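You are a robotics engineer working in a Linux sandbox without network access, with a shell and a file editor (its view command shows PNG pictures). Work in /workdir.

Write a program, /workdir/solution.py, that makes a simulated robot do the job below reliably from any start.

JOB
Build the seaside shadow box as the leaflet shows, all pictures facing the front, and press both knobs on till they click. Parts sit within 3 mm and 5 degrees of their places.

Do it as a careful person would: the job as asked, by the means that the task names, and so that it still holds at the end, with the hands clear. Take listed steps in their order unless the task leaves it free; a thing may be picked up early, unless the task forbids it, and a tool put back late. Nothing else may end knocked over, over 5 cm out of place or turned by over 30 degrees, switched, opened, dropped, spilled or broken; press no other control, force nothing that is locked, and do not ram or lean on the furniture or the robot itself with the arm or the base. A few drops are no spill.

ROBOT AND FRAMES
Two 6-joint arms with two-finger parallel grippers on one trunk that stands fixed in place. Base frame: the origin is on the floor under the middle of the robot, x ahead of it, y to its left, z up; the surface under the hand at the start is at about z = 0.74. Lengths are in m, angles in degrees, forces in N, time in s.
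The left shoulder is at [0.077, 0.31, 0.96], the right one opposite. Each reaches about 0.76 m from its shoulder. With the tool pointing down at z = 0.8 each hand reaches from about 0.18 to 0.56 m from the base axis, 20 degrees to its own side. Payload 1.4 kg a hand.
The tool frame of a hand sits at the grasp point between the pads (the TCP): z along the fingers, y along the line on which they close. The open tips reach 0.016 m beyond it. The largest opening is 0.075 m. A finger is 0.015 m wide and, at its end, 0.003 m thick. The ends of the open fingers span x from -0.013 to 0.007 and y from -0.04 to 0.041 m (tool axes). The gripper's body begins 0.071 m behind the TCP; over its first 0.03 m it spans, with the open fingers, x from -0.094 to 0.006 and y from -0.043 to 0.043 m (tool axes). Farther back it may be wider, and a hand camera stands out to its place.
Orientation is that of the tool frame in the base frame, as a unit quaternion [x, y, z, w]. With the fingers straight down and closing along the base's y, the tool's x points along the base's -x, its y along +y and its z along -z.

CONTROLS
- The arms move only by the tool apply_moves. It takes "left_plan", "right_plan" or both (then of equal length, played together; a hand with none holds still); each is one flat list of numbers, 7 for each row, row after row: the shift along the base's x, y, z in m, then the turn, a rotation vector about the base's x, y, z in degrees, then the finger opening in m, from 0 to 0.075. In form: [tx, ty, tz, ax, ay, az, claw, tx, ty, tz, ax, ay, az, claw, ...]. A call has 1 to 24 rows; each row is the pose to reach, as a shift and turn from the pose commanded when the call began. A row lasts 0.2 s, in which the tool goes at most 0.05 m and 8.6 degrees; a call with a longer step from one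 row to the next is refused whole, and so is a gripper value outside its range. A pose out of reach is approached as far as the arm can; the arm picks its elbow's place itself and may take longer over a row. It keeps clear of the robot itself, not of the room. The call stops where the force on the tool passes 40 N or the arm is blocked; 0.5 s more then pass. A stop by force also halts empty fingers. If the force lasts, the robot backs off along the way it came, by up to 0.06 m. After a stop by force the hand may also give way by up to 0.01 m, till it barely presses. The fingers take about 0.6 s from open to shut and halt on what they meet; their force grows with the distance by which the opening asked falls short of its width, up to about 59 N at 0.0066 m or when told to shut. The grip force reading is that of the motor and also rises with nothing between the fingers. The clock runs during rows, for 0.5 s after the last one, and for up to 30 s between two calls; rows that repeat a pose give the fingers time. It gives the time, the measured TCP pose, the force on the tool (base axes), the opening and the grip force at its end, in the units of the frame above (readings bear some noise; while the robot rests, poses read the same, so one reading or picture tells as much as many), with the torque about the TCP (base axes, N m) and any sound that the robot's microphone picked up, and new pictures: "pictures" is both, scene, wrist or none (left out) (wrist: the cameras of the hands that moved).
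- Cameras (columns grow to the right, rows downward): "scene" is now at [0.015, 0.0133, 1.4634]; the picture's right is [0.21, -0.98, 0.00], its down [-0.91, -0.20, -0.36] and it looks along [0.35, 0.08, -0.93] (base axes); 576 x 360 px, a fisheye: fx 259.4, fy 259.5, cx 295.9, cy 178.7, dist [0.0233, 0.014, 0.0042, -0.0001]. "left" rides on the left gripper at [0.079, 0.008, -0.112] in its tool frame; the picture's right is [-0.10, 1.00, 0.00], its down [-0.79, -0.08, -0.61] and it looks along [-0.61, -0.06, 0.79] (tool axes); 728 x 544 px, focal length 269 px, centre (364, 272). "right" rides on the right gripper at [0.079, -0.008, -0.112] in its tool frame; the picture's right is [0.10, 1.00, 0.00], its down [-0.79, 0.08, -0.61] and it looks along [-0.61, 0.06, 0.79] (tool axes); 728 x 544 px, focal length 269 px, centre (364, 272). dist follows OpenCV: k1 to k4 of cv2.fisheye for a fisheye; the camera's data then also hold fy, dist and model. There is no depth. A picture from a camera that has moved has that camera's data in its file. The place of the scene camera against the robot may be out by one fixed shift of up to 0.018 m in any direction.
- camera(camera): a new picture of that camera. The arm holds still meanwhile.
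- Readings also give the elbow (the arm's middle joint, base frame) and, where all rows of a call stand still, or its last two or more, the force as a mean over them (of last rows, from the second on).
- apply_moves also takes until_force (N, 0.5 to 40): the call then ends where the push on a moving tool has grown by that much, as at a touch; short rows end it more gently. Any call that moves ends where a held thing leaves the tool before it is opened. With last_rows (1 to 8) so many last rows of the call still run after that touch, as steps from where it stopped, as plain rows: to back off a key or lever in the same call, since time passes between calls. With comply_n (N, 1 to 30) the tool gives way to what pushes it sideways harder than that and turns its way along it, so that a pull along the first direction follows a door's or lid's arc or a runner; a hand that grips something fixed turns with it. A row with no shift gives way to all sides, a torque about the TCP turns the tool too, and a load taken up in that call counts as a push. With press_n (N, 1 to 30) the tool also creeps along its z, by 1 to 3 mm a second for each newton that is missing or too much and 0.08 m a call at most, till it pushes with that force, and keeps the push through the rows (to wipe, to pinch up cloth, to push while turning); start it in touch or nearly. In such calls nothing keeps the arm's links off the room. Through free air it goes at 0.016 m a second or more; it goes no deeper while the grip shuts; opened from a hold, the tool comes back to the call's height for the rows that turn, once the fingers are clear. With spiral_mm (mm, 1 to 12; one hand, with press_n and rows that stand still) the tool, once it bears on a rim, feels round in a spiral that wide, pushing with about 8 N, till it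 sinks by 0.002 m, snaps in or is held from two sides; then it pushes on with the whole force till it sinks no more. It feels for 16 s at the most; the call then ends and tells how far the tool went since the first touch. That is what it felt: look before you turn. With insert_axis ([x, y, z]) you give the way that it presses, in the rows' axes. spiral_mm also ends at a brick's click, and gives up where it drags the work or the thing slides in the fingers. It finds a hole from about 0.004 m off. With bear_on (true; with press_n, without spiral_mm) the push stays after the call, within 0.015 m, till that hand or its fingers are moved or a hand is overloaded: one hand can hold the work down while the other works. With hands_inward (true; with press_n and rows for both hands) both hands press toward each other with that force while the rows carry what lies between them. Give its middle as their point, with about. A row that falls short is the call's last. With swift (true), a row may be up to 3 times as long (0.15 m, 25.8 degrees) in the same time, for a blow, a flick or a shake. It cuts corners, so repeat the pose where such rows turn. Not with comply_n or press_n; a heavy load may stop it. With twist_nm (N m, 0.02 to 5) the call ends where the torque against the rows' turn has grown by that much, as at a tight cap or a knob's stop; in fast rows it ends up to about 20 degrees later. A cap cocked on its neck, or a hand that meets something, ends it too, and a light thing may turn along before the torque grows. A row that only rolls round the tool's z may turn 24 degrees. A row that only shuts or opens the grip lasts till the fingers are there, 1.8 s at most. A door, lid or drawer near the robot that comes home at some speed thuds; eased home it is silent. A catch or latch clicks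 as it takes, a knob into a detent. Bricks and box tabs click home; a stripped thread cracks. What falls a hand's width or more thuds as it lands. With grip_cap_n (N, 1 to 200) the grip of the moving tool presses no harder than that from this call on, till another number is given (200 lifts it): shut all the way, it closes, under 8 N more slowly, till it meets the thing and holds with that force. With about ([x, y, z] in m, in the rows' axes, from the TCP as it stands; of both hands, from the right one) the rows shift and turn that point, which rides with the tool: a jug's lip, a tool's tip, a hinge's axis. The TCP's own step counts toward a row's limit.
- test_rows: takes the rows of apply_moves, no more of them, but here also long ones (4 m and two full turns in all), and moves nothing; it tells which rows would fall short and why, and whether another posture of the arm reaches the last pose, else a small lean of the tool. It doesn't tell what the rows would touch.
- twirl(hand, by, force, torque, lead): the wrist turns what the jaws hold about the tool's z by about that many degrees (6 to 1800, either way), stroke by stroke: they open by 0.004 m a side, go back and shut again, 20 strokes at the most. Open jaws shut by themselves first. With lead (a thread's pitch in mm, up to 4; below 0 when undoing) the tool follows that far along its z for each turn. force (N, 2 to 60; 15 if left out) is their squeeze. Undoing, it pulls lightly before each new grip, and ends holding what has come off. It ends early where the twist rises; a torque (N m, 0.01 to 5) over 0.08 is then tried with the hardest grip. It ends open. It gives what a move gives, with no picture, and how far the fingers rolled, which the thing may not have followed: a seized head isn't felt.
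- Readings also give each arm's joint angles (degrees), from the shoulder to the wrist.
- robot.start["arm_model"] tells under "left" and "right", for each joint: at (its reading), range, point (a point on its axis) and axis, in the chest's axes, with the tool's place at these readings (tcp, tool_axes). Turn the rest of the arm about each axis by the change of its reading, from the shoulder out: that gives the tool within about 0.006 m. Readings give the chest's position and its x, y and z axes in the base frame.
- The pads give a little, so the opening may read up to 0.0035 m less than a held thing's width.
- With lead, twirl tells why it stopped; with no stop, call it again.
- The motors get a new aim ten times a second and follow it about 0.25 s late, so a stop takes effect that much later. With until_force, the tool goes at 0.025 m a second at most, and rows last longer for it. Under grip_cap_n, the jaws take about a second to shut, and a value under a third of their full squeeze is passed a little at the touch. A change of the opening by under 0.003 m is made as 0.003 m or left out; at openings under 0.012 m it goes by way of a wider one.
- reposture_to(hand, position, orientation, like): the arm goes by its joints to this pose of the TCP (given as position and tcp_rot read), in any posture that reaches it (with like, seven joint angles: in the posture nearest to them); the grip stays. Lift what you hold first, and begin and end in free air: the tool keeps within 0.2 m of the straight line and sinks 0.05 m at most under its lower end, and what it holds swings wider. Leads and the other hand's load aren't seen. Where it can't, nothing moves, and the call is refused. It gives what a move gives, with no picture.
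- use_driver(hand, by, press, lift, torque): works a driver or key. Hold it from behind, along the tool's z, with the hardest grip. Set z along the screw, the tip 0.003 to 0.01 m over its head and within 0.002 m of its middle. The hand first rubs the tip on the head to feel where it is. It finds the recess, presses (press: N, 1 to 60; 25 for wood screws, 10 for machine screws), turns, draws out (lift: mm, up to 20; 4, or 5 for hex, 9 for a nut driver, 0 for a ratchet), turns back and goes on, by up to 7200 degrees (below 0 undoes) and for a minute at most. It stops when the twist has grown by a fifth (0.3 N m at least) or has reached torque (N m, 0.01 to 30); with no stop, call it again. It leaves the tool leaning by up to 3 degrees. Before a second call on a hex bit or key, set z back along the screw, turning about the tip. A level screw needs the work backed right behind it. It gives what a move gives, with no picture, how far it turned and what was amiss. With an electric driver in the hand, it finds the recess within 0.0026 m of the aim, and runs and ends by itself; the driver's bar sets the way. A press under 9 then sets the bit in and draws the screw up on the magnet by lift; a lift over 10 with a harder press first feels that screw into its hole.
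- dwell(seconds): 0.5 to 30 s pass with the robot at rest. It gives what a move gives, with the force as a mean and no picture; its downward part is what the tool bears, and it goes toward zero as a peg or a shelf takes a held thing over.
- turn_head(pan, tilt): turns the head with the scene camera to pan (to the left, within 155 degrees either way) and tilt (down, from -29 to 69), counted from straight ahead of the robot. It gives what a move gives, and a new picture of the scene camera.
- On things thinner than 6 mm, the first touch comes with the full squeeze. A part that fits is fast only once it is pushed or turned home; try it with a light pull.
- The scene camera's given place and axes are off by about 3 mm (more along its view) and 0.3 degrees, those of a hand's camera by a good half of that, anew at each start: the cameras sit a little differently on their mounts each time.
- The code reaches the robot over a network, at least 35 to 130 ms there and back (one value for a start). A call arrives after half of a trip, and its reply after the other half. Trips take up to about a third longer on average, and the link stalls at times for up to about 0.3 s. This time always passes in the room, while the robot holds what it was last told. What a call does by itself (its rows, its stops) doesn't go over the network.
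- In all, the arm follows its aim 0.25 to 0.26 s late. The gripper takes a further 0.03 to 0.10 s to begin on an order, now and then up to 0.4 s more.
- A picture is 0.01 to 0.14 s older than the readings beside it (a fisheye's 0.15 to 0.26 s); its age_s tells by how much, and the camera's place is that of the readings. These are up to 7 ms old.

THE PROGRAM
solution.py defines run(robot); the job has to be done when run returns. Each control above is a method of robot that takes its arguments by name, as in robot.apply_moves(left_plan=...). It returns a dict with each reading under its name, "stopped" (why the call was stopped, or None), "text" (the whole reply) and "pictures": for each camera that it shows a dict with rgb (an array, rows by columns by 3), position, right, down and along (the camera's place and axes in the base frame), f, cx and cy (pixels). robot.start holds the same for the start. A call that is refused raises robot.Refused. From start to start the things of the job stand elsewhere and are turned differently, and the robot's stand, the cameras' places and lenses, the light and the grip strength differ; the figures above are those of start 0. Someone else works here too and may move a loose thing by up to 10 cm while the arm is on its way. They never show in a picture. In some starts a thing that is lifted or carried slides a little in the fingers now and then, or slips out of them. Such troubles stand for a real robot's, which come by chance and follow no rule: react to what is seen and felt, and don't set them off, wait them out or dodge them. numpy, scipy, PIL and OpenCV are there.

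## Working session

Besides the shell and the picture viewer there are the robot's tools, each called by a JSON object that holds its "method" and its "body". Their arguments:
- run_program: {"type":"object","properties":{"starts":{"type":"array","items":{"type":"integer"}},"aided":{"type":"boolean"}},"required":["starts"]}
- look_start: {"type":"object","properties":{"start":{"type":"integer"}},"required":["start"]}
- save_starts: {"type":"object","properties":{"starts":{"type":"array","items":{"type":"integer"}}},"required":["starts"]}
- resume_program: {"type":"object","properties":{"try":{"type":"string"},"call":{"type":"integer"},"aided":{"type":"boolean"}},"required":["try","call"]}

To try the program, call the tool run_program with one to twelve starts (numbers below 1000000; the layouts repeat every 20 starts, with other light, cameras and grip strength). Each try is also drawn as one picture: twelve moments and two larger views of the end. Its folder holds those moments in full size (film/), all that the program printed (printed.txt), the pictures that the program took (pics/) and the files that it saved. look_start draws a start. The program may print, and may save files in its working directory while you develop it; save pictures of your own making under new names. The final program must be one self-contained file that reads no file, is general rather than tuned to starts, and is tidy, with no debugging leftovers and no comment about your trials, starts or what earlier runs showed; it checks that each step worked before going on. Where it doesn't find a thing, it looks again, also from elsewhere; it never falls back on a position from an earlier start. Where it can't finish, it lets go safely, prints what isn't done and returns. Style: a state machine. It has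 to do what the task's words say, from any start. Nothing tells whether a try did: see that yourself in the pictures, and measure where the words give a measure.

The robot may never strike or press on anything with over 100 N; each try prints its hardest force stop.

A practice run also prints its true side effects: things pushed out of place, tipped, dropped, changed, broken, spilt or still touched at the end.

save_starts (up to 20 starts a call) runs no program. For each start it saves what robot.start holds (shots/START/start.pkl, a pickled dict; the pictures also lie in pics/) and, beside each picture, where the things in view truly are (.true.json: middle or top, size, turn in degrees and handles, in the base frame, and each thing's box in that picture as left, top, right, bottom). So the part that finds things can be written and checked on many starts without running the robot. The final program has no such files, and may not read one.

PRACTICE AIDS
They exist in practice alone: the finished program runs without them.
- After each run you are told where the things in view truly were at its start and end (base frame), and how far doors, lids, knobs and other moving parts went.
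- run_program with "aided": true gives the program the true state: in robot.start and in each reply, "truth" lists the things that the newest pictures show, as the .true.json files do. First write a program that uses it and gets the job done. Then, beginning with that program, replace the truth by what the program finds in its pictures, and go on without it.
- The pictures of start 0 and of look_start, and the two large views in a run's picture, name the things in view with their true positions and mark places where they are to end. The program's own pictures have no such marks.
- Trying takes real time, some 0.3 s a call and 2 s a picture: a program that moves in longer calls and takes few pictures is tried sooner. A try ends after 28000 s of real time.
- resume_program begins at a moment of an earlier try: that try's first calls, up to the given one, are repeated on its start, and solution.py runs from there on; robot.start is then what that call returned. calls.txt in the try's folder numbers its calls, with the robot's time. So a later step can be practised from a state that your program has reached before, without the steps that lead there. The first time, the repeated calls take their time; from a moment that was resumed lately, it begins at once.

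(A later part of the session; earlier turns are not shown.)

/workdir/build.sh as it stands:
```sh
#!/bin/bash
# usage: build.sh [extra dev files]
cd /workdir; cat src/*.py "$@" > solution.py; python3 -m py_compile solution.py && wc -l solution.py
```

```bash
cd /workdir && cat src/80_job.py
```

```text
# ---------------------------------------------------------------------------
# The job, as a state machine: each state does one step and returns the next
# ---------------------------------------------------------------------------
class Job(Crew):
    """Builds the parts in, one after the other."""
    PECKS = ((0, 0), (0, 0), (0, 1.2), (0, -1.2), (2, 0), (-2, 0))
    MOST_STATES, MOST_TROUBLES, MOST_PINCHES = 60, 5, 5

    def __init__(self, robot):
        super().__init__(robot)
        self.todo, self.borrowed, self.eyes, self.pinched = list(self.kit.parts), {}, [], []
        self.states = self.troubles = self.misses = self.clicks = self.shifts = 0
        self.part = self.grip = self.lift = self.fitting = self.mover = self.goal = None
        self.stand, self.shaken = np.eye(4), False

    def run(self):
        state = self.survey
        while state is not None:
            self.states += 1
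            try:
                state = state()
            except (Trouble, self.robot.Refused) as trouble:
                print(f"Trouble: {trouble}.")
                self.troubles += 1
                state = self.recover if self.troubles <= self.MOST_TROUBLES + 2 else self.give_up

    def spent(self):
        """Whether the present part has taken too many steps, or has given too much trouble."""
        return self.states > self.MOST_STATES or self.troubles > self.MOST_TROUBLES

    def clicked(self):
        """Whether a click has been heard since the present part was picked up."""
        return self.fitting.arm.clicks > self.clicks

    def leaning(self, most=1.8 * MM):
        """The finished cutouts that lean in their sockets, so that their tops are off by more than a distance."""
        return [part for part in self.kit.cutouts if part not in self.todo and part.sway() > most]

    def pinches(self):
        """The ways in which a hand can get at a leaning cutout, each as cost, grip, lift, cutout and side."""
        return [(*option, part, side) for part in self.leaning() if self.pinched.count(part) < self.MOST_PINCHES
                for side in self.arms for option in self.plan.pick_options(part, grips=part.crowns, side=side)
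                if np.isfinite(option[0])]

    def survey(self):
        """Finds everything with the scene camera; what stays hidden is sought with the hands' cameras."""
        kit = self.kit
        self.park(*self.arms.values())
        known = [thing for thing in kit.things() if thing.parent is None and thing is not kit.leaflet]
        for view in self.views():
            if known:
                for thing in known:
                    self.belief.loosen(thing, flat(2, 0.1 if thing in kit.knobs else 1))
                matches = self.study(view, known[0])
                kit.unknown += [thing for thing in known if not witnessed(matches, thing).seen]
                known = []
            kit.seek_unknown(view)
            if not kit.unknown:
                return self.choose if self.plan.homes else self.calibrate
        raise Trouble("not in sight: " + ", ".join(thing.name for thing in kit.unknown))

    def calibrate(self):
        """Each hand looks at its board and at the box, which tells how its joints are off."""
        boards = self.kit.boards
        for arm in reversed(self.arms.values()):
            self.park(self.other(arm))
            for thing in (boards[arm.side], self.kit.box):
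                if self.visit(arm, self.plan.overlooks(arm, thing.pose()[:3, 3])):
                    self.find_fingers(arm, self.sight(arm, thing))
        self.plan.homes = {board: board.pose() for board in boards.values()}
        return self.choose

    def choose(self):
        """Decides what has to be done before the next part can be built in."""
        if self.held():
            part = self.held()
            fits = np.isfinite(self.plan.seat_option(part, part.local, BRUSH)[0])
            slid = not within(inverse(part.local), self.grip, 0.012, 8)
            if self.spent() or self.misses > 1 or (slid and not fits):
                return self.put_back
            return self.carry if fits else self.make_way
        if self.spent():
            return self.give_up
        if not self.todo:
            return self.tidy
        if self.pinches():
            return self.straighten
        if self.shifts < 5 and not within(self.kit.box.pose(), self.stand, 0.015, 8):
            return self.arrange
        if self.shaken and self.todo[0] in (self.kit.parts[len(self.kit.cutouts)], self.kit.lid):
            return self.review
        return self.prepare

    def arrange(self):
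        """Sends the box to where all the remaining parts can be built in, unless it stands well enough."""
        box = self.kit.box
        inertia = 3 + 2 * self.shifts + len(self.kit.with_riders(box))
        self.stand, self.mover, self.goal = box.pose(), box, self.plan.box_goal(self.todo, inertia)
        if self.goal is None:
            return self.choose
        self.shifts += 1
        return self.drag

    def prepare(self):
        """Chooses the grip for the next part. Its board is drawn nearer first if it is hard to reach."""
        part = self.part = self.todo[0]
        if np.isinf(self.plan.pick_costs(part, 6.5).min()):
            self.mover, self.goal = part.board, self.plan.board_goal(part.board, self.todo)
            if self.goal is not None:
                return self.drag
            if np.isinf(self.plan.pick_costs(part).min()):
                raise Trouble(f"the {part.name} cannot be reached")
        choice = self.plan.grip_for(part)
        if choice is None:
            return self.make_way
        self.grip, self.lift = choice
        return self.pick

    def make_way(self):
        """Sends the box to another place, since the next part cannot be built in where it stands."""
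        self.mover, self.goal = self.kit.box, self.plan.box_goal(self.todo)
        if self.goal is not None:
            return self.drag
        if self.held():
            return self.put_back
        raise Trouble(f"there is no place for the box at which the {self.todo[0].name} goes in")

    def drag(self):
        """Slides the box or a board over the table toward its goal."""
        thing, belief = self.mover, self.belief
        passengers = [part for part in self.kit.loose() if self.kit.lies_on(thing, part.pose()[:3, 3])]
        if thing is self.kit.box:
            self.shaken, self.stand = True, np.eye(4)
        else:
            self.borrowed.setdefault(thing, thing.pose())
        with belief.riding(passengers, thing):
            haul = self.plan.haul(thing, self.plan.track(thing, self.goal))
            if haul is None:
                raise Trouble(f"the {thing.name} cannot be gripped")
            arm, grip, thickness, count = haul
            self.park(self.other(arm))
            if not self.take_hold(arm, thing, grip, 0.035, thickness, thickness + PICK_GAP):
                return self.choose
            track, held = self.plan.track(thing, self.goal)[:count], inverse(thing.pose()) @ arm.pose()
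            try:
                arm.tow(track, held, thing.mesh.footprint())
            finally:
                belief.put(thing, None, levelled(arm.pose() @ inverse(held)), flat(6, 4))
        arm.jaws(thickness + PICK_GAP)
        arm.rise(0.035)
        self.sight(arm, thing)
        return self.choose

    def pick(self):
        """Takes a part and lifts it clear, also of the deck. One that already stands in its seat is only set right."""
        part, kit = self.part, self.kit
        arm, base = self.arms[part.side], part.parent
        opening = self.plan.opening(part, part.pose() @ self.grip, self.lift)
        if not self.take_hold(arm, part, self.grip, self.lift, part.thickness, opening):
            return self.choose
        forward = max(DECK_EDGE + 0.02 - apply(part.pose(), part.skin[:, :3])[:, 0].min(), 0) * (base is None)
        if base is None:
            part.holder = inverse(part.board.pose()) @ shift(x=forward) @ part.pose()
        if base is kit.box:
            seat = min((part.seat @ turned for turned in part.turns), key=lambda T: gap(T, part.local)[1])
            self.fitting, self.eyes = Fitting(arm, part, base, seat, part.entry, self.lift), [arm]
        self.todo, self.misses = [part] + [other for other in self.todo if other is not part], 0
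        self.belief.attach(part, arm.tool)
        self.loosen_in_hand(part, (0.3, 3, 0.3), (3, 0.5, 3))
        centred = sigmas(0.15, (2, 0, 3) if part in kit.knobs else (1, 0, 0.2))
        self.belief.steer(part, inverse(self.grip), inverse(part.local) @ shift(*PINCH), slice(1, 6, 2), centred)
        if base is kit.box:
            return self.insert
        self.clicks = arm.clicks
        arm.glide([shift(x, 0, part.depth + z) @ arm.pose() for x, z in ((0, 0.012), (forward, 0.018))], pace=0.004)
        self.belief.loosen(part.board, flat(1, 0.5))
        self.check_grip(arm, part)
        return self.choose

    def check_grip(self, arm, part):
        if not arm.holds(part.thickness):
            raise Trouble(f"the {part.name} has slipped out of the fingers")

    def carry(self):
        """Brings the part above its seat."""
        part = self.held()
        arm = self.arms[part.side]
        _, seat, hover = self.plan.seat_option(part, part.local, BRUSH)
        fitting = self.fitting = Fitting(arm, part, self.kit.box, seat, part.entry, hover)
        heights = np.arange(hover, (PIN_TOP + 14) * MM - seat[2, 3], 0.005)
        fitting.hover = max([z for z in heights if arm.solve(fitting.aim(z))[1] > 6], default=hover)
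        if self.hover_over(fitting) and np.isfinite(self.plan.seat_option(part, part.local, BRUSH)[0]):
            return self.insert
        return self.choose

    def put_back(self):
        """Brings the part above the place from which it was taken."""
        part = self.held()
        self.fitting = Fitting(self.arms[part.side], part, part.board, part.holder, part.depth, part.depth + 0.03)
        return self.insert if self.hover_over(self.fitting) or self.hover_over(self.fitting) else self.give_up

    def hover_over(self, fitting):
        """Takes the part to where its way down starts and sees how it is held. Tells whether that place still holds."""
        arm, part = fitting.arm, fitting.part
        aimed = fitting.aim(fitting.hover)
        self.travel(arm, shift(z=0.004) @ aimed)
        self.check_grip(arm, part)
        self.sight(arm, fitting.base)
        if not within(fitting.aim(fitting.hover), aimed, 0.015, 6):
            return False
        aside = 0.3 if part in self.kit.knobs else 1.5
        self.loosen_in_hand(part, (aside, 0.05, aside), (0.3, 4, 0.1))
        self.belief.loosen(part, sigmas((0, 0, 4), 0))
        self.eyes = [self.other(arm), arm]
        if not (part.upright and self.post_watcher(fitting)):
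            self.eyes = [arm]
            self.park(self.other(arm))
            if self.check(fitting, self.eyes)[0].missing and not part.upright:
                self.loosen_in_hand(part, (aside, 0.05, aside), (0.3, 14, 0.1))
                if self.check(fitting, self.eyes)[0].missing and fitting.base is self.kit.box:
                    self.misses += 1
                    raise Trouble(f"the {part.name} is not seen in the fingers")
        return within(fitting.aim(fitting.hover), aimed, 0.015, 6)

    def insert(self):
        """Lines the part up just above its socket, grooves or pins, and lowers it home."""
        fitting = self.fitting
        arm, part = fitting.arm, fitting.part
        for offset in self.PECKS:
            if not fitting.engaged():
                fitting.approach()
                for _ in range(3):
                    arm.settle(fitting.aim(fitting.entry + 5 * MM), fitting.foot(), sigmas((2, 2, 2.5), 1.5), 3)
                    error = fitting.errors()
                    self.check_grip(arm, part)
                    self.check(fitting, self.eyes)
                    if np.abs(fitting.errors() - error).max() < 3 * MM:
                        break
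                fitting.enter(offset)
            fitting.lower(offset)
            self.check_grip(arm, part)
            laid_down = fitting.base is not self.kit.box and not part.upright
            if (fitting.guided() or laid_down) and fitting.height() < 0.02:
                return self.release
            self.belief.loosen(fitting.base, flat(1, 0.5))
            self.loosen_in_hand(part, (0.5, 0.1, 0.5), (0.7, 1.5, 0.2))
            self.check(fitting, self.eyes)
            if fitting.seated():
                return self.press if part in self.kit.knobs and fitting.base is self.kit.box else self.release
        if fitting.engaged():
            return self.release
        self.misses += 1
        raise Trouble(f"the {part.name} does not go in")

    def press(self):
        """Presses the held knob on. Without a click it is let go only if it is well down on its pin."""
        fitting = self.fitting
        self.bear_down(fitting.arm.pose(), fitting.foot())
        if not self.clicked() and fitting.height() > 2.5 * MM:
            fitting.approach()
            self.misses += 1
            raise Trouble(f"the {fitting.part.name} has not gone onto its pin")
        return self.release

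    def poke(self):
        """Presses a knob that has not clicked yet with the closed fingertips."""
        arm, knob = self.fitting.arm, self.fitting.part
        hand = pose(matrix=arm.pose()[:3, :3]) @ shift(*-PINCH)

        def above(height):
            return shift(*apply(knob.pose(), (0, 0, knob.height + height))) @ hand

        arm.jaws(0.0)
        for height in (7 * MM, 3 * MM):
            self.check(self.fitting, [arm])
            arm.settle(above(height), PINCH, sigmas(1, 1.5), 4)
        self.bear_down(above(0), PINCH)
        arm.rise(0.02, pace=0.006)
        arm.jaws(knob.thickness + PICK_GAP)
        if not self.clicked():
            raise Trouble(f"the {knob.name} does not click")
        return self.inspect

    def bear_down(self, goal, point):
        """Presses harder and harder until there is a click."""
        arm = self.fitting.arm
        for newtons in (3, 8, 13, 18, 22, 26):
            if not self.clicked():
                arm.push(goal, point, newtons)
        arm.push(goal, point, 1)
        arm.relax()

    def release(self):
        """Lets go of the part and draws back. A cutout is first stood upright, with the strain taken off it."""
        fitting = self.fitting
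        arm, part, height = fitting.arm, fitting.part, max(fitting.height(), 0)
        lift = max(self.lift, fitting.hover if fitting.entry < 0.02 else 0)
        if part in self.kit.cutouts:
            fitting.square()
            arm.relax()
            self.check(fitting, [arm])
            if not fitting.engaged():
                raise Trouble(f"the {part.name} is not in its slot")
            fitting.square()
        opening, upright = self.plan.opening(part, arm.pose(), lift), inverse(fitting.base.pose()) @ fitting.aim(height)
        top_heavy = part in self.kit.cutouts and part.height > 0.05
        for _ in range(self.MOST_PINCHES):
            if top_heavy:
                fitting.cage(upright)
            arm.jaws(opening)
            self.belief.put(part, fitting.base, shift(z=height / 2) @ fitting.seat,
                            sigmas((0.5, 0.5, 1.5 + height / MM / 2), (1.5, 1, 0.7)))
            self.belief.loosen(fitting.base, flat(1, 0.5))
            if not (top_heavy and self.check(fitting, [arm])[0].seen and part.sway() > 1.8 * MM):
                break
        self.shaken = True
        arm.rise(lift, pace=0.006)
        return self.inspect

    def inspect(self):
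        """Checks that the part sits in its place."""
        fitting, kit = self.fitting, self.kit
        part = fitting.part
        if part in kit.knobs and self.clicked():
            return self.tick_off(fitting.seat)
        matches = self.check(fitting, self.eyes)
        if any(match.missing for match in matches) and not any(match.clear for match in matches):
            self.belief.loosen(part, sigmas((1, 1, 10), (2, 3, 1)))
            if not any(match.seen for match in self.check(fitting, self.eyes)):
                if part in kit.knobs:
                    self.belief.attach(part, None)
                    kit.unknown.append(part)
                raise Trouble(f"the {part.name} is not seen in its place")
        if fitting.base is not kit.box:
            if not part.upright:
                self.belief.attach(part, None)
            return self.choose
        if part in kit.knobs and fitting.engaged():
            return self.poke
        lean = np.degrees(rotation_vector(inverse(fitting.seat) @ part.local)[0]) if part in kit.cutouts else 0
        standing = fitting.seat @ turn("x", np.clip(lean, -5, 5))
        if not within(part.local, standing, 2.5 * MM, 4):
            raise Trouble(f"the {part.name} does not sit right")
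        return self.tick_off(standing)

    def tick_off(self, place):
        """The present part is done; it has this pose in the box."""
        self.belief.put(self.fitting.part, self.kit.box, place, IN_SLOT)
        self.todo.remove(self.fitting.part)
        self.states = self.troubles = 0
        return self.choose

    def review(self):
        """Looks down into the box to see which cutouts lean. The box's place is then weighed anew."""
        arm, box = self.arms[self.todo[0].side], self.kit.box
        self.shaken, self.stand = False, np.eye(4)
        self.park(self.other(arm))
        if self.visit(arm, self.plan.overlooks(arm, box.pose()[:3, 3], 0.24, 1.0)):
            view = self.sight(arm, box)
            for cutout in self.kit.cutouts:
                self.fit_lean(view, cutout)
        return self.choose

    def straighten(self):
        """Chooses a hand and a grip with which to stand a leaning cutout upright again."""
        _, self.grip, self.lift, self.part, self.part.side = min(self.pinches(), key=by_first)
        self.pinched.append(self.part)
        return self.pick

    def tidy(self):
        """Pushes back a board that was pulled far from its place, and draws the hands away."""
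        for board, home in self.borrowed.items():
            if gap(board.pose(), home)[0] > 0.035:
                self.mover, self.goal = board, home
                return self.drag
        self.park(*self.arms.values())
        print("The shadow box is built, and both knobs have clicked.")
        for part in self.leaning(4 * MM):
            print(f"Not done: the {part.name} still leans in its socket.")

    def recover(self):
        """Gets the hands clear after a step went wrong, so that the table can be looked over anew."""
        for arm in self.arms.values():
            part = self.load(arm)
            arm.jaws(arm.opening)
            if part and arm.holds(part.thickness):
                if self.fitting and self.fitting.part is part and self.fitting.engaged():
                    return self.give_up if self.spent() else self.insert
            else:
                self.let_go(arm)
                self.kit.unknown += [part] if part else []
            self.back_off(arm)
        return self.choose if self.spent() else self.survey

    def give_up(self):
        """Sets down what is held, draws the hands away, and tells what is not done."""
        for arm in self.free_first(self.arms.values()) * 2:
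            with contextlib.suppress(Trouble, self.robot.Refused):
                if self.load(arm):
                    self.creep(arm, -0.005, lambda clearance: clearance < 4 * MM)
                self.let_go(arm)
                self.back_off(arm)
                self.park(arm)
        print("Not done: " + (", ".join(part.name for part in self.todo) or "pushing the board back") + ".")


def run(robot):
    Job(robot).run()
```

```bash
cd /workdir && cat src/72_fitting.py src/75_crew.py
```

```text
# ---------------------------------------------------------------------------
# Lowering a held part into a slot or onto pins
# ---------------------------------------------------------------------------
class Fitting:
    """A held part's way down to a seat on a base. It meets the base at the height entry and starts at hover."""
    # Presses, each as newtons down and newtons of sway, for a part that is caught at the mouth or farther in.
    AT_MOUTH = ((2, 0.6), (2, 1.3), (3, 2.0), (4, 2.4))
    INSIDE = (None, (3, 0.0), (5, 1.0), (8, 1.5), (11, 1.5))
    MOUTH, GIVE = 4.5 * MM, 0.25 * MM

    def __init__(self, arm, part, base, seat, entry, hover):
        self.arm, self.part, self.base, self.seat, self.entry, self.hover = arm, part, base, seat, entry, hover

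    def aim(self, height, offset=(0, 0)):
        """The tool's pose that holds the part that high above the seat, and so many mm beside it."""
        return shift(z=height) @ self.base.pose() @ self.seat @ at(*offset) @ inverse(self.part.local)

    def foot(self):
        return self.part.local[:3, 3]

    def errors(self):
        """How far each corner of the part's sole is from its place."""
        return apply(inverse(self.base.pose() @ self.seat) @ self.part.pose(), self.part.sole) - self.part.sole

    def height(self):
        return self.errors()[:, 2].mean()

    def astray(self):
        return np.abs(self.errors()[:, :2]).max()

    def guided(self):
        """Whether a panel is so far down between the posts that it runs in their grooves."""
        return self.entry > 0.05 and self.height() < self.entry - 0.03

    def engaged(self):
        """Whether the part is well down in its slot or on its pins, and not beside them."""
        errors = self.errors()
        beside = self.astray() > 3.5 * MM or (self.part.upright and abs(errors[:, 1].mean()) > 2 * MM)
        return self.guided() or (errors[:, 2].max() < self.entry - self.MOUTH and not beside)

    def seated(self):
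        return self.engaged() and self.height() < self.part.short

    def approach(self):
        """Brings the part to just above the mouth, from below or from above."""
        arm, near = self.arm, self.entry + 6 * MM
        if self.height() < near:
            arm.rise(near - self.errors()[:, 2].min(), pace=0.005)
        else:
            arm.settle(self.aim(self.hover), self.foot(), sigmas((2, 2, 6), 1.5), 3)
            if np.abs(arm.error(self.aim(self.hover), self.foot())[0][:3]).max() > 0.012:
                raise Trouble(f"something is in the way of the {self.part.name}")
            arm.glide([self.aim(near)], pace=0.006)

    def enter(self, offset):
        """Lines the part up finely and sets it into the mouth."""
        self.arm.settle(self.aim(self.entry + 4 * MM, offset), self.foot(), self.part.tolerance, 6)
        self.arm.step_to(self.aim(self.entry - 3 * MM, offset), self.foot(), self.part.tolerance, free=False)

    def lower(self, offset):
        """Lowers the part step by step. Where it catches it is pressed, gently at first, and worked about."""
        lowest, stalls = self.height(), 0
        while lowest > 0.5 * MM and (self.guided() or self.astray() < 5 * MM):
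            inside = lowest < self.entry - self.MOUTH
            presses = self.INSIDE[:2 if lowest < self.part.short + 0.5 * MM else None] if inside else self.AT_MOUTH
            if stalls >= len(presses):
                break
            if presses[stalls]:
                self.arm.push(self.aim(lowest, (0, 0) if inside else offset), self.foot(), *presses[stalls])
                reached = self.height() + self.GIVE * presses[stalls][0]
            else:
                goal = self.aim(lowest - (0.015 if lowest > 0.018 else 0.006))
                self.arm.step_to(goal, self.foot(), self.part.tolerance * (1, 1, 0.4, 1, 1, 1), free=False)
                reached = self.height()
            lowest, stalls = (reached, 0) if reached < lowest - 1.5 * MM else (lowest, stalls + 1)
        self.arm.relax()

    def square(self):
        """Stands a seated plate upright in the play of its socket, by turning it about its foot."""
        beside = self.part.pose()[:3, 3] - (self.base.pose() @ self.seat)[:3, 3]
        self.arm.settle(shift(*beside) @ self.aim(0), self.foot(), sigmas(3, (0.5, 3, 3)), 3, free=False)

    def cage(self, upright):
        """Lets a standing plate come to rest between barely open fingers. upright is the tool's pose on the base."""
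        self.arm.jaws(self.part.thickness + 2.5 * MM)
        self.arm.settle(self.base.pose() @ upright, PINCH, sigmas((3, 0.5, 3), 1.5), 3)
        self.arm.jaws(self.arm.opening)


# ---------------------------------------------------------------------------
# Both arms together: looking at things, getting to them, taking hold of them
# ---------------------------------------------------------------------------
class Crew:
    """The arms, the cameras, and what is believed of the things on the table."""

    def __init__(self, robot):
        self.robot, self.belief = robot, Belief()
        self.arms = {side: Arm(robot, self.belief, side) for side in ("left", "right")}
        self.head = self.belief.add(Thing("head camera", None, None, np.eye(4)), sigmas(10, 0.3))
        self.kit = Kit(self.belief)
        self.plan = Planner(self.kit, self.arms)

    def other(self, arm):
        return next(other for other in self.arms.values() if other is not arm)

    def load(self, arm):
        return next((part for part in self.kit.parts if part.parent is arm.tool), None)

    def held(self):
        """The part that is in either hand, if any."""
        return next(filter(None, map(self.load, self.arms.values())), None)

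    def free_first(self, arms):
        return sorted(arms, key=lambda arm: self.load(arm) is not None)

    def screens(self):
        return [item for arm in self.arms.values() for item in arm.items() + arm.links()] + [TRUNK]

    def snap(self, arm):
        """A new view from a hand's camera, taken at rest and together with the readings of both arms."""
        reply = arm.send([], pictures="wrist")
        self.other(arm).note(reply)
        return View(self.belief, hand_picture(reply["pictures"][arm.side]), arm.camera, self.screens)

    def overview(self, pan, tilt):
        """A new view from the scene camera."""
        picture, place = overhead_picture(self.robot.turn_head(pan=pan, tilt=tilt)["pictures"]["scene"])
        self.belief.put(self.head, None, place, sigmas(10, 0.3))
        return View(self.belief, picture, self.head)

    def views(self):
        """Views of the whole table: from the head at several gazes, then from each free hand."""
        for gaze in ((0, 58), (15, 62), (-15, 62), (0, 48)):
            yield self.overview(*gaze)
        for arm in self.arms.values():
            for y in (0.3, 0.05):
                if not self.load(arm) and self.visit(arm, self.plan.overlooks(arm, (0.4, y * arm.outward, TABLE_Z))):
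                    yield self.snap(arm)
            self.park(arm)

    def study(self, view, anchor, without=None):
        """Fits the belief to the things that stand on the table, the anchor first. Gives each one's Match.

        While their board's place is in doubt the striped panels are left out, as they also fit one stripe off.
        """
        things, unused = self.kit.things(), [without, self.kit.leaflet, self.kit.pane, self.held()]
        if anchor is self.kit.boards["left"] and view.doubt(anchor) > 3.5:
            unused += self.kit.striped
        aside = [thing for thing in things if thing in unused]
        return view.study([anchor] + [thing for thing in things if thing not in (anchor, *aside)], aside)

    def locate(self, view, anchor, without=None):
        """Studies a hand camera's view. Gives a merit: 0 if the anchor is not in it, over 1 if all matches well.

        If things match poorly, the hand may be farther off than was thought, or the anchor may have been moved.
        """
        before = self.belief.state()
        best = 0, before
        for attempt in range(3):
            self.belief.restore(before)
            if attempt == 1:
                self.belief.loosen(view.camera.parent, sigmas(5, 1.5))
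            if attempt == 2 and not self.kit.seek(view, anchor, anchor.pose()[:3, 3], 0.12):
                break
            matches = self.study(view, anchor, without)
            match = witnessed(matches, anchor)
            merit = match.seen * (match.share + overall(matches) - 0.1 * attempt)
            best = max(best, (merit, self.belief.state()), key=by_first)
            if match.clear and overall(matches) >= 0.5:
                break
        self.belief.restore(best[1])
        return best[0]

    def look(self, arm, anchor, without=None):
        """A studied view from a hand's camera, and whether the anchor is in it.

        A picture that surprises may show the arm or a thing still on its way, so it is taken again.
        """
        before, expected = self.belief.state(), inverse(arm.pose()) @ anchor.pose()
        view = self.snap(arm)
        merit = self.locate(view, anchor, without)
        if merit < 0.95 or not within(inverse(arm.pose()) @ anchor.pose(), expected, 0.01, 3):
            self.belief.restore(before)
            view = self.snap(arm)
            merit = self.locate(view, anchor, without)
        return view, merit > 0

    def spot(self, view, part):
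        """Fits one part to a view, and gives its Match. A loose part is searched for if it has been moved."""
        others = [thing for thing in self.kit.things() if thing is not part]
        if part.parent is None:
            self.belief.loosen(part, flat(1.5, 0.1 if part in self.kit.knobs else 1))
            match = view.study([part], others, axis=np.array([0, 0, 1.0]))[part]
            if not match.clear and self.kit.seek(view, part, part.pose()[:3, 3], 0.12):
                match = view.study([part], others)[part]
            return match
        own = view.camera is self.arms[part.side].camera
        if part is self.kit.pane and own:
            return Match()
        if part is self.held() and part.upright:
            return view.study([part], others, 0)[part] if own else self.spot_held(view, part, others)
        match = view.study([part], others, None, (part.parent if part is self.held() else part).pose()[:3, 1])[part]
        if match.count and not match.clear and part in self.kit.cutouts and part.parent is self.kit.box:
            return self.fit_lean(view, part) or match
        return match

    def spot_held(self, view, plate, others):
        """Fits a plate in the other hand to a view. If it matches poorly, it may have slid down between the pads.

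        A view in which little of the plate shows is not used, as stray edges would fit it as well.
        """
        before, axis = self.belief.state(), plate.parent.pose()[:3, 1]
        best = 0, Match(), before
        for slide in (None, 0, 4 * MM, 8 * MM, 12 * MM):
            self.belief.restore(before)
            plate.local = plate.local @ shift(z=-(slide or 0))
            match = view.study([plate], others, None if slide is None else 0, axis)[plate]
            if match.count < (60 if slide else 35):
                break
            flush = abs(plate.local[1, 1]) > np.cos(np.radians(3.5))
            if match.seen and flush and (match.clear or not slide):
                best = max(best, (match.share - 0.1 * bool(slide), match, self.belief.state()), key=by_first)
            if best[0] > 0.72:
                break
        self.belief.restore(best[2])
        return best[1]

    def fit_lean(self, view, cutout):
        """Fits a cutout that may stand upright in its socket, lean on a wall of it, or be wedged in it.

        Gives its Match if that is a clear one.
        """
        others = [thing for thing in self.kit.things() if thing is not cutout]
        before = self.belief.state()
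        best = 0, None, before
        for angles in ((0, 2.5, -2.5, 5, -5), (8, -8, 11, -11, 14, -14)):
            for angle in angles * (best[0] == 0):
                self.belief.restore(before)
                self.belief.put(cutout, self.kit.box, cutout.seat @ turn("x", angle), IN_SLOT)
                self.belief.loosen(cutout, sigmas((0, 0.1, 0.2), 0) * max(abs(angle) - 5, 0))
                match = view.study([cutout], others, 0)[cutout]
                merit = match.share * match.clear - 0.03 * (angle != 0)
                best = max(best, (merit, match, self.belief.state()), key=by_first)
        self.belief.restore(best[2])
        return best[1]

    def sight(self, arm, thing):
        """Looks at a thing, or at what it stands in, and makes sure that it is there."""
        base = thing.parent or thing
        if base in self.kit.parts:
            view, _ = self.look(arm, self.kit.nearest(base.pose()[:3, 3]), base)
            found = self.spot(view, base).seen
        else:
            view, found = self.look(arm, base)
        if not found:
            raise Trouble(f"the {thing.name} is not in sight")
        return view

    def find_fingers(self, arm, view):
        """Fits the camera's place on the hand to the outline of the open fingers."""
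        arm.tool.mesh = arm.fingers()
        close_up = View(self.belief, view.picture, arm.camera, lambda: arm.items()[2:])
        return close_up.study([arm.tool], self.kit.things(), doubt=3)[arm.tool].seen

    def reach(self, arm, goal, opening=None):
        """Takes a hand to a pose if there is a way that is clear of the room and of the other arm. Tells whether."""
        part, other = self.load(arm), self.other(arm)
        if within(arm.pose(), goal, 0.001, 0.3) and opening in (None, arm.opening):
            return True
        probes = with_load(part, part.local) if part else hand_probes(max(arm.opening, opening or 0))
        company = other.balls(other.joints.angles)
        room = min(0.04, apart(arm.balls(arm.joints.angles), company) - 0.005)
        if apart(arm.balls(arm.solve(goal)[0]), company) > room:
            for path in itertools.islice(arm.routes(goal, self.plan.obstacles(arm, [part]), probes), 12):
                if all(apart(arm.balls(angles), company) > room for angles in path):
                    arm.drive(path, opening=opening, rest=2)
                    return True
        return False

    def visit(self, arm, goals):
        """Takes a hand to the first of some poses that it can reach. Tells whether there was one."""
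        return any(self.reach(arm, goal) for goal in itertools.islice(goals, 6))

    def parked(self, arm):
        return gap(arm.pose(), arm.berth)[0] < 0.04

    def park(self, *arms):
        """Draws arms back beside their shoulders. An arm that bars the way is drawn back too."""
        for arm in self.free_first(arms) + self.free_first(self.arms.values()) * 2:
            if not self.parked(arm) and not all(map(self.parked, arms)):
                self.reach(arm, arm.berth)
        if not all(map(self.parked, arms)):
            raise Trouble("there is no clear way back for the hands")

    def travel(self, arm, goal, opening=None):
        """Takes a hand to a pose; the other arm is parked if it is in the way."""
        if not self.reach(arm, goal, opening):
            self.park(self.other(arm))
            if not self.reach(arm, goal, opening):
                raise Trouble(f"there is no clear way for the {arm.side} hand")

    def creep(self, arm, step, enough):
        """Moves a hand straight up or down, as far as it reaches, till the clearance round it is enough."""
        part, height = self.load(arm), 0
        probes = with_load(part, part.local) if part else hand_probes(arm.opening)
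        obstacles = self.plan.obstacles(arm, [part])
        while abs(height) < 0.3 and not enough(obstacles.clearance(shift(z=height) @ arm.pose(), probes)):
            if arm.solve(shift(z=height + step) @ arm.pose())[1] < 1:
                break
            height += step
        if height:
            arm.rise(height, pace=0.005)

    def back_off(self, arm):
        if not self.parked(arm):
            self.creep(arm, 0.01, lambda clearance: clearance > 0.02)

    def let_go(self, arm):
        if arm.opening == 0:
            arm.jaws(arm.width + 0.012)
        if self.load(arm):
            self.belief.attach(self.load(arm), None)

    def take_hold(self, arm, thing, grip, lift, thickness, opening):
        """Closes the hand on a thing at a grip in its frame. Gives False if that has to be planned anew."""
        aimed = thing.pose() @ grip
        self.travel(arm, shift(z=lift) @ aimed, opening)
        self.sight(arm, thing)
        above, play = shift(z=lift) @ thing.pose() @ grip, opening - thickness
        if not within(thing.pose() @ grip, aimed, 0.012, 8) or arm.solve(above)[1] < 2:
            return False
        aimed = thing.pose() @ grip
        arm.settle(above, PINCH, sigmas((3, play / MM / 9, 6), 1.5), 4)
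        if abs(arm.error(above, PINCH)[0][1]) > play / 4:
            return False
        arm.glide([shift(z=0.002) @ aimed], pace=0.006)
        if arm.error(aimed, PINCH)[0][2] < -0.011:
            arm.rise(lift)
            raise Trouble(f"the fingers have come down on something by the {thing.name}")
        self.sight(arm, thing)
        if not within(thing.pose() @ grip, aimed, 0.006, 6):
            arm.rise(lift)
            return False
        for higher in (0, 2.5 * MM):
            arm.settle(shift(z=higher) @ thing.pose() @ grip, PINCH, sigmas((1.5, 0.7, 1.5), (1.0, 1.5, 0.7)), 6)
            arm.jaws(0.0)
            if arm.holds(thickness):
                return True
            closed = arm.width
            arm.jaws(opening)
            self.sight(arm, thing)
            if closed < thickness or not within(thing.pose() @ grip, aimed, 0.006, 6):
                break
        raise Trouble(f"the fingers closed to {closed / MM:.1f} mm on the {thing.name}")

    def loosen_in_hand(self, part, mm, degrees):
        """The held part may have slid in the fingers by so much, along and about the tool's axes."""
        self.belief.loosen(part, sigmas(mm, degrees), inverse(part.local) @ shift(*PINCH))

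    def post_watcher(self, fitting):
        """Brings the free hand's camera to where it sees the face of the held plate. Tells whether it does."""
        watcher = self.other(fitting.arm)
        posts = iter(self.plan.lookouts(watcher, fitting.arm, fitting.part, fitting.aim(0)))
        for _ in range(3):
            if self.visit(watcher, posts):
                view, found = self.look(watcher, fitting.base)
                if found and self.spot(view, fitting.part).seen:
                    return True
        return False

    def check(self, fitting, eyes):
        """Looks at a part and its base with the cameras of some arms. Gives the part's Match in each picture."""
        matches = []
        for arm in eyes:
            view, found = self.look(arm, fitting.base, fitting.part)
            if found:
                matches.append(self.spot(view, fitting.part))
        if not matches:
            raise Trouble(f"the {fitting.base.name} is not in sight")
        return matches
```

```bash
cd /workdir && cat dev/dbg.py && diff -r src src_040
```

```text
# ---- development logging (not part of the final program) ----
import pickle, time, traceback
np.set_printoptions(precision=1, suppress=True, linewidth=200)
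LOG = open("log.txt", "w"); SNAPS = []; CALLS = [0]; TRUTH = {}; T0 = time.time(); STATES = []
def log(*a):
    LOG.write("%4d %4.0f " % (CALLS[0], time.time() - T0) + " ".join(str(x) for x in a) + "\n"); LOG.flush()
def f3(v, k=1000, n=1): return "(" + " ".join("%.*f" % (n, x * k) for x in v) + ")"
def f6(s): return f3(s[:3]) + f3(np.degrees(s[3:]), 1)
TNAME = {"box": "shadow box frame", "surf": "surf cutout", "beach huts": "beach hut cutout", "boat": "boat cutout", "wave": "wave cutout", "pier": "pier cutout", "lighthouse": "lighthouse cutout", "big wheel": "big wheel cutout", "left side panel": "striped side panel", "right side panel": "striped side panel", "sky": "sky panel", "pane": "clear pane", "front knob": "corner knob", "back knob": "corner knob"}
def vs_truth(thing):
    c = [t for t in TRUTH.get("now", []) if t["name"] == TNAME.get(thing.name, thing.name)]
    if not c: return ""
    k = thing.mesh.packed().corners; p = apply(thing.pose(), (k.min(0) + k.max(0)) / 2)
    t = min(c, key=lambda t: np.linalg.norm(p - t["centre"]))
    return "err" + f3(p - t["centre"], 1000, 0) + " y%.1f t%.0f/%d" % (wrap(heading(thing.pose()) - t["yaw"], 180), tilt(thing.pose()), t["tilt"])
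class Spy:
    def __init__(s, robot): s.r = robot; s.start = robot.start; s.Refused = robot.Refused
    def __getattr__(s, name):
        f = getattr(s.r, name)
        def call(**k):
            rep = f(**k); CALLS[0] += 1
            if "left_contact_force" in rep: TRUTH["reply"] = {k: v for k, v in rep.items() if k != "pictures"}
            if rep.get("pictures") and "truth" in rep: TRUTH["now"] = rep["truth"]
            extra = [l for l in rep.get("text", "").split("\n") if not l.startswith(("left_", "right_", "time", "chest", "head", "left joints", "right joints", "stops so", "taken"))]
            if any(extra): log("   TEXT", extra)
            if rep.get("pictures"): TRUTH["shot"] = {c: {k: v for k, v in p.items() if k != "rgb"} for c, p in rep["pictures"].items()}
            return rep
        return call
def snapshot(job):
    b = job.belief; idx = {id(t): i for i, t in enumerate(b.things)}
    return dict(spread=b.spread.copy(), things=[{k: (idx.get(id(v)) if k == "parent" else v) for k, v in vars(t).items() if k in ("parent", "local", "offsets", "reading", "angles", "places", "slopes")} for t in b.things],
                unknown=[idx[id(t)] for t in job.kit.unknown], eyes=[a.side for a in job.eyes], borrowed={idx[id(t)]: v for t, v in job.borrowed.items()}, holders={idx[id(p)]: p.holder for p in job.kit.parts}, fitting=job.fitting and (job.fitting.arm.side, idx[id(job.fitting.part)], idx[id(job.fitting.base)], job.fitting.seat, job.fitting.entry, job.fitting.hover), todo=[idx[id(t)] for t in job.todo], homes={idx[id(t)]: v for t, v in job.plan.homes.items()},
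                arms={s: {k: v for k, v in vars(a).items() if k in ("mount", "command", "opening", "width", "sag", "friction", "clicks")} for s, a in job.arms.items()},
                job={k: v for k, v in vars(job).items() if isinstance(v, (int, float, tuple, np.ndarray, str)) or v is None}, mover=idx.get(id(job.mover)), part=idx.get(id(job.part)), pinched=[idx[id(t)] for t in job.pinched], call=CALLS[0])
def unsnap(job, s):
    b = job.belief; b.spread = s["spread"].copy()
    for t, v in zip(b.things, s["things"]):
        vars(t).update(v); t.parent = None if v["parent"] is None else b.things[v["parent"]]
    job.eyes = [job.arms[k] for k in s["eyes"]]; job.borrowed = {b.things[i]: v for i, v in s["borrowed"].items()}
    for i, v in s["holders"].items(): b.things[i].holder = v
    f = s["fitting"]
    job.kit.unknown[:] = [b.things[i] for i in s["unknown"]]; job.todo = [b.things[i] for i in s["todo"]]
    job.plan.homes = {b.things[i]: v for i, v in s["homes"].items()}
    for k, a in job.arms.items(): vars(a).update(s["arms"][k])
    vars(job).update(s["job"]); job.mover = None if s["mover"] is None else b.things[s["mover"]]
    job.part = None if s.get("part") is None else b.things[s["part"]]; job.pinched = [b.things[i] for i in s.get("pinched", [])]
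    job.fitting = f and Fitting(job.arms[f[0]], b.things[f[1]], b.things[f[2]], *f[3:])
def wrap_method(cls, name, after=None, before=None):
    f = getattr(cls, name)
    def g(self, *a, **k):
        c = before(self, *a, **k) if before else None
        r = f(self, *a, **k)
        if after: after(self, r, c, *a, **k)
        return r
    g.__name__ = name; setattr(cls, name, g)
JOB = []
def post_snap(job, view, c, *a):
    s = snapshot(job); s.update(shot=TRUTH.get("shot"), steps=[], truth=TRUTH.get("now")); SNAPS.append(s)
wrap_method(Crew, "snap", post_snap); wrap_method(Crew, "overview", post_snap)
def relative(view, t): return inverse(view.camera.parent.pose()) @ t.pose() if view.camera.parent else t.pose()
def who(view): return "look#%d%s" % (len(SNAPS) - 1, list(SNAPS[-1]["shot"])[0][0].upper())
STUDIES = []
wrap_method(Crew, "study", lambda j, m, c, *a, **k: STUDIES.append(m))
def pre_locate(job, view, anchor, without=None):
    STUDIES.clear(); SNAPS[-1]["steps"].append(("locate", anchor.name, without and without.name)); return relative(view, anchor), view.doubt(anchor)
def post_locate(job, r, c, view, t, without=None):
    m = STUDIES[-1]
    log("  " + who(view), t.name, "" if r else "LOST", "/".join("%d:%.2f:%.2f" % (x[t].count, x[t].share, overall(x)) for x in STUDIES), "d%.1f" % c[1], f6(step_of(inverse(c[0]) @ relative(view, t))), vs_truth(t),
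        "BAD:" + ",".join("%s %d:%.2f" % (o.name, x.count, x.share) for o, x in m.items() if x.missing) if any(x.missing for x in m.values()) else "")
wrap_method(Crew, "locate", post_locate, pre_locate)
def pre_spot(job, view, t):
    SNAPS[-1]["steps"].append(("spot", t.name)); return relative(view, t), view.doubt(t)
def state_of(j):
    f = j.fitting
    return f6(step_of(inverse(f.base.pose() @ f.seat) @ f.part.pose())) if f and j.todo and f.part is j.todo[0] else ""
def post_spot(job, m, c, view, t):
    log("    spot", t.name, "%d:%.2f d%.1f" % (m.count, m.share, c[1]), f6(step_of(inverse(c[0]) @ relative(view, t))), vs_truth(t), "=>", state_of(job))
wrap_method(Crew, "spot", post_spot, pre_spot)
wrap_method(Kit, "seek", lambda s, r, c, view, thing, *a: log("  seek", thing.name, r, f3(thing.pose()[:3, 3], 1, 3), "%.0f" % heading(thing.pose()), vs_truth(thing)))
def post_settle(a, r, c, goal, point, *x, **k): log("  settle", CALLS[0] - c[0], c[1], "->", f6(a.error(goal, point)[0]))
wrap_method(Arm, "settle", post_settle, lambda a, goal, point, *x, **k: (CALLS[0], f6(a.error(goal, point)[0])))
def forces(a):
    r = TRUTH["reply"]; return "F" + f3(r.get(a.side + "_mean force", r[a.side + "_contact_force"]), 1) + " T" + f3(r[a.side + "_wrist_torque"], 1, 2)
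wrap_method(Arm, "jaws", lambda a, r, c, *x, **k: log("  jaws %.1f" % (a.width * 1000), f6(step_of(inverse(c) @ a.pose())), forces(a)), lambda a, *x, **k: a.pose())
wrap_method(Arm, "push", lambda a, r, c, g, p, *x: log("   push", x, state_of(JOB[0]), forces(a)))
wrap_method(Arm, "relax", lambda a, r, c: log("   relax", state_of(JOB[0]), forces(a)))
wrap_method(Arm, "glide", lambda a, r, c, poses, **k: log("  glide", f6(a.error(poses[-1], (0, 0, 0))[0]), "w%.1f" % (a.width * 1000), forces(a)))
wrap_method(Arm, "step_to", lambda a, r, c, *x, **k: k.get("free") is False and log("   down", state_of(JOB[0]), forces(a)))
DRIVES = []
wrap_method(Arm, "drive", lambda a, r, c, path, **k: DRIVES.append(dict(side=a.side, start=c[0], goal=path[-1], n=len(path), end=a.joints.angles, cmd=a.chain.solve(a.command)[0], sag=c[1], friction=c[2], free=k.get("free", True))), lambda a, *x, **k: (a.joints.angles, a.sag, a.friction))
wrap_method(Crew, "find_fingers", lambda j, r, c, a, v: log("  fingers", r, f6(step_of(inverse(a.mount) @ a.camera.local))))
wrap_method(Crew, "reach", lambda j, r, c, a, goal, *x: log("  reach", a.side, f3(goal[:3, 3], 1, 3), *([f6(a.error(goal, (0, 0, 0))[0]), "q", f3(a.joints.angles, 1, 0), "off", f3(a.joints.offsets, 1), "w%.1f" % (a.width * 1000)] if r else ["NO WAY"])))
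wrap_method(Fitting, "lower", lambda f, r, c, o: log("  lowered", o, "h%.1f" % (f.height() * 1000)))
def pre_lean(job, view, t):
    SNAPS[-1]["steps"].append(("fit_lean", t.name))
wrap_method(Crew, "fit_lean", lambda j, r, c, v, t: log("    lean", t.name, f6(step_of(inverse(t.seat) @ t.local)), vs_truth(t)), pre_lean)
wrap_method(Arm, "__init__", lambda a, r, c, *x: setattr(a, "mount", a.camera.local))
wrap_method(Arm, "tow", lambda a, r, c, track, held, sole: log("  towed", f6(step_of(inverse(track[-1]) @ a.pose() @ inverse(held)))))
def pre_state(name):
    def f(j):
        s = snapshot(j); s["state"] = name; STATES.append(s); p = j.todo[0] if j.todo else None; x = ""
        if name == "pick": x = "x%.0f lean%.0f yaw%.0f" % (apply(j.grip, PINCH)[0] * 1000, np.degrees(np.arcsin(j.grip[2, 0])), heading(j.grip))
        if name == "drag": x = "%s %s %.0f -> %s %.0f" % (j.mover.name, f3(j.mover.pose()[:2, 3], 1, 3), heading(j.mover.pose()), f3(j.goal[:2, 3], 1, 3), heading(j.goal))
        if name == "insert": x = "in hand " + f6(step_of(shift(*-PINCH) @ p.local @ j.grip @ shift(*PINCH))) + " eyes %d" % len(j.eyes)
        if name == "pick": p = j.part
        if name not in ("choose", "prepare"): log("STATE", name, p.name if p else "", x)
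        if STOP_AT and (name, p.name if p else "") == STOP_AT: raise KeyboardInterrupt
    return f
STOP_AT = None; RESUME = None
for n in [n for n in "survey calibrate choose arrange prepare make_way drag pick carry put_back insert press poke release inspect review straighten tidy give_up recover".split() if hasattr(Job, n)]:
    wrap_method(Job, n, None, pre_state(n))
_init = Trouble.__init__
def _t(self, *a): _init(self, *a); log("TROUBLE", *a)
Trouble.__init__ = _t
def run(robot):
    spy = Spy(robot)
    if RESUME:
        spy.start = pickle.loads(__import__("base64").b64decode(RESUME))["start"]
        for p in spy.start["pictures"].values(): p["rgb"] = np.zeros((544, 728, 3), np.uint8)
    job = Job(spy); JOB.append(job)
    try:
        if RESUME:
            s = pickle.loads(__import__("base64").b64decode(RESUME)); unsnap(job, s); CALLS[0] = s["call"]
            job.survey = lambda: getattr(job, s["state"])
        job.run()
    except KeyboardInterrupt: pass
    except Exception: log(traceback.format_exc()); print(traceback.format_exc()[-600:])
    finally:
        log("END todo", [p.name for p in job.todo]); print("left:", len(job.todo), "real %.0f s" % (time.time() - T0))
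        pickle.dump(dict(drives=DRIVES, looks=SNAPS, states=STATES, start={k: v for k, v in spy.start.items() if k != "pictures"}), open("snaps.pkl", "wb"))
diff -r src/65_kit.py src_040/65_kit.py
70d69
<         self.striped = self.parts[-2:]
diff -r src/70_plan.py src_040/70_plan.py
340c340
<             return np.sqrt(areas).sum() * (1 if (camera[:3, 3] - point) @ part.pose()[:3, 1] < 0 else 0.85)
---
>             return (areas[0] + 0.5 * areas[1]) * (1 if (camera[:3, 3] - point) @ part.pose()[:3, 1] < 0 else 0.7)
344c344
<             found.append((1.18 * merit(arm.pose()), arm.pose()))
---
>             found.append((1.4 * merit(arm.pose()), arm.pose()))
diff -r src/72_fitting.py src_040/72_fitting.py
36,39c36
<         """Whether the part is well down in its slot or on its pins, and not beside them."""
<         errors = self.errors()
<         beside = self.astray() > 3.5 * MM or (self.part.upright and abs(errors[:, 1].mean()) > 2 * MM)
<         return self.guided() or (errors[:, 2].max() < self.entry - self.MOUTH and not beside)
---
>         return self.guided() or (self.errors()[:, 2].max() < self.entry - self.MOUTH and self.astray() < 3.5 * MM)
diff -r src/75_crew.py src_040/75_crew.py
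53,59c53,54
<         """Fits the belief to the things that stand on the table, the anchor first. Gives each one's Match.
< 
<         While their board's place is in doubt the striped panels are left out, as they also fit one stripe off.
<         """
<         things, unused = self.kit.things(), [without, self.kit.leaflet, self.kit.pane, self.held()]
<         if anchor is self.kit.boards["left"] and view.doubt(anchor) > 3.5:
<             unused += self.kit.striped
---
>         """Fits the belief to the things that stand on the table, the anchor first. Gives each one's Match."""
>         things, unused = self.kit.things(), (without, self.kit.leaflet, self.kit.pane, self.held())
119,122c114
<         """Fits a plate in the other hand to a view. If it matches poorly, it may have slid down between the pads.
< 
<         A view in which little of the plate shows is not used, as stray edges would fit it as well.
<         """
---
>         """Fits a plate in the other hand to a view. If it matches poorly, it may have slid down between the pads."""
129,130d120
<             if match.count < (60 if slide else 35):
<                 break
236c226
<         """Closes the hand on a thing at a grip in its frame. Gives False if that has to be planned anew."""
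---
>         """Closes the hand on a thing at a grip in its frame. Gives False if the thing has moved away meanwhile."""
240,245c230
<         above, play = shift(z=lift) @ thing.pose() @ grip, opening - thickness
<         if not within(thing.pose() @ grip, aimed, 0.012, 8) or arm.solve(above)[1] < 2:
<             return False
<         aimed = thing.pose() @ grip
<         arm.settle(above, PINCH, sigmas((3, play / MM / 9, 6), 1.5), 4)
<         if abs(arm.error(above, PINCH)[0][1]) > play / 4:
---
>         if not within(thing.pose() @ grip, aimed, 0.012, 8):
246a232,233
>         aimed, across = thing.pose() @ grip, (opening - thickness) / MM / 9
>         arm.settle(shift(z=lift) @ aimed, PINCH, sigmas((3, across, 6), 1.5), 4)
diff -r src/80_job.py src_040/80_job.py
133c133
<             self.shaken, self.stand = True, np.eye(4)
---
>             self.shaken = True
302,303d301
<             if not fitting.engaged():
<                 raise Trouble(f"the {part.name} is not in its slot")
```

```bash
cd /workdir && ./build.sh dev/dbg.py && awk 'length>120' src/*.py | wc -l
```

```text
2906 solution.py
0
```

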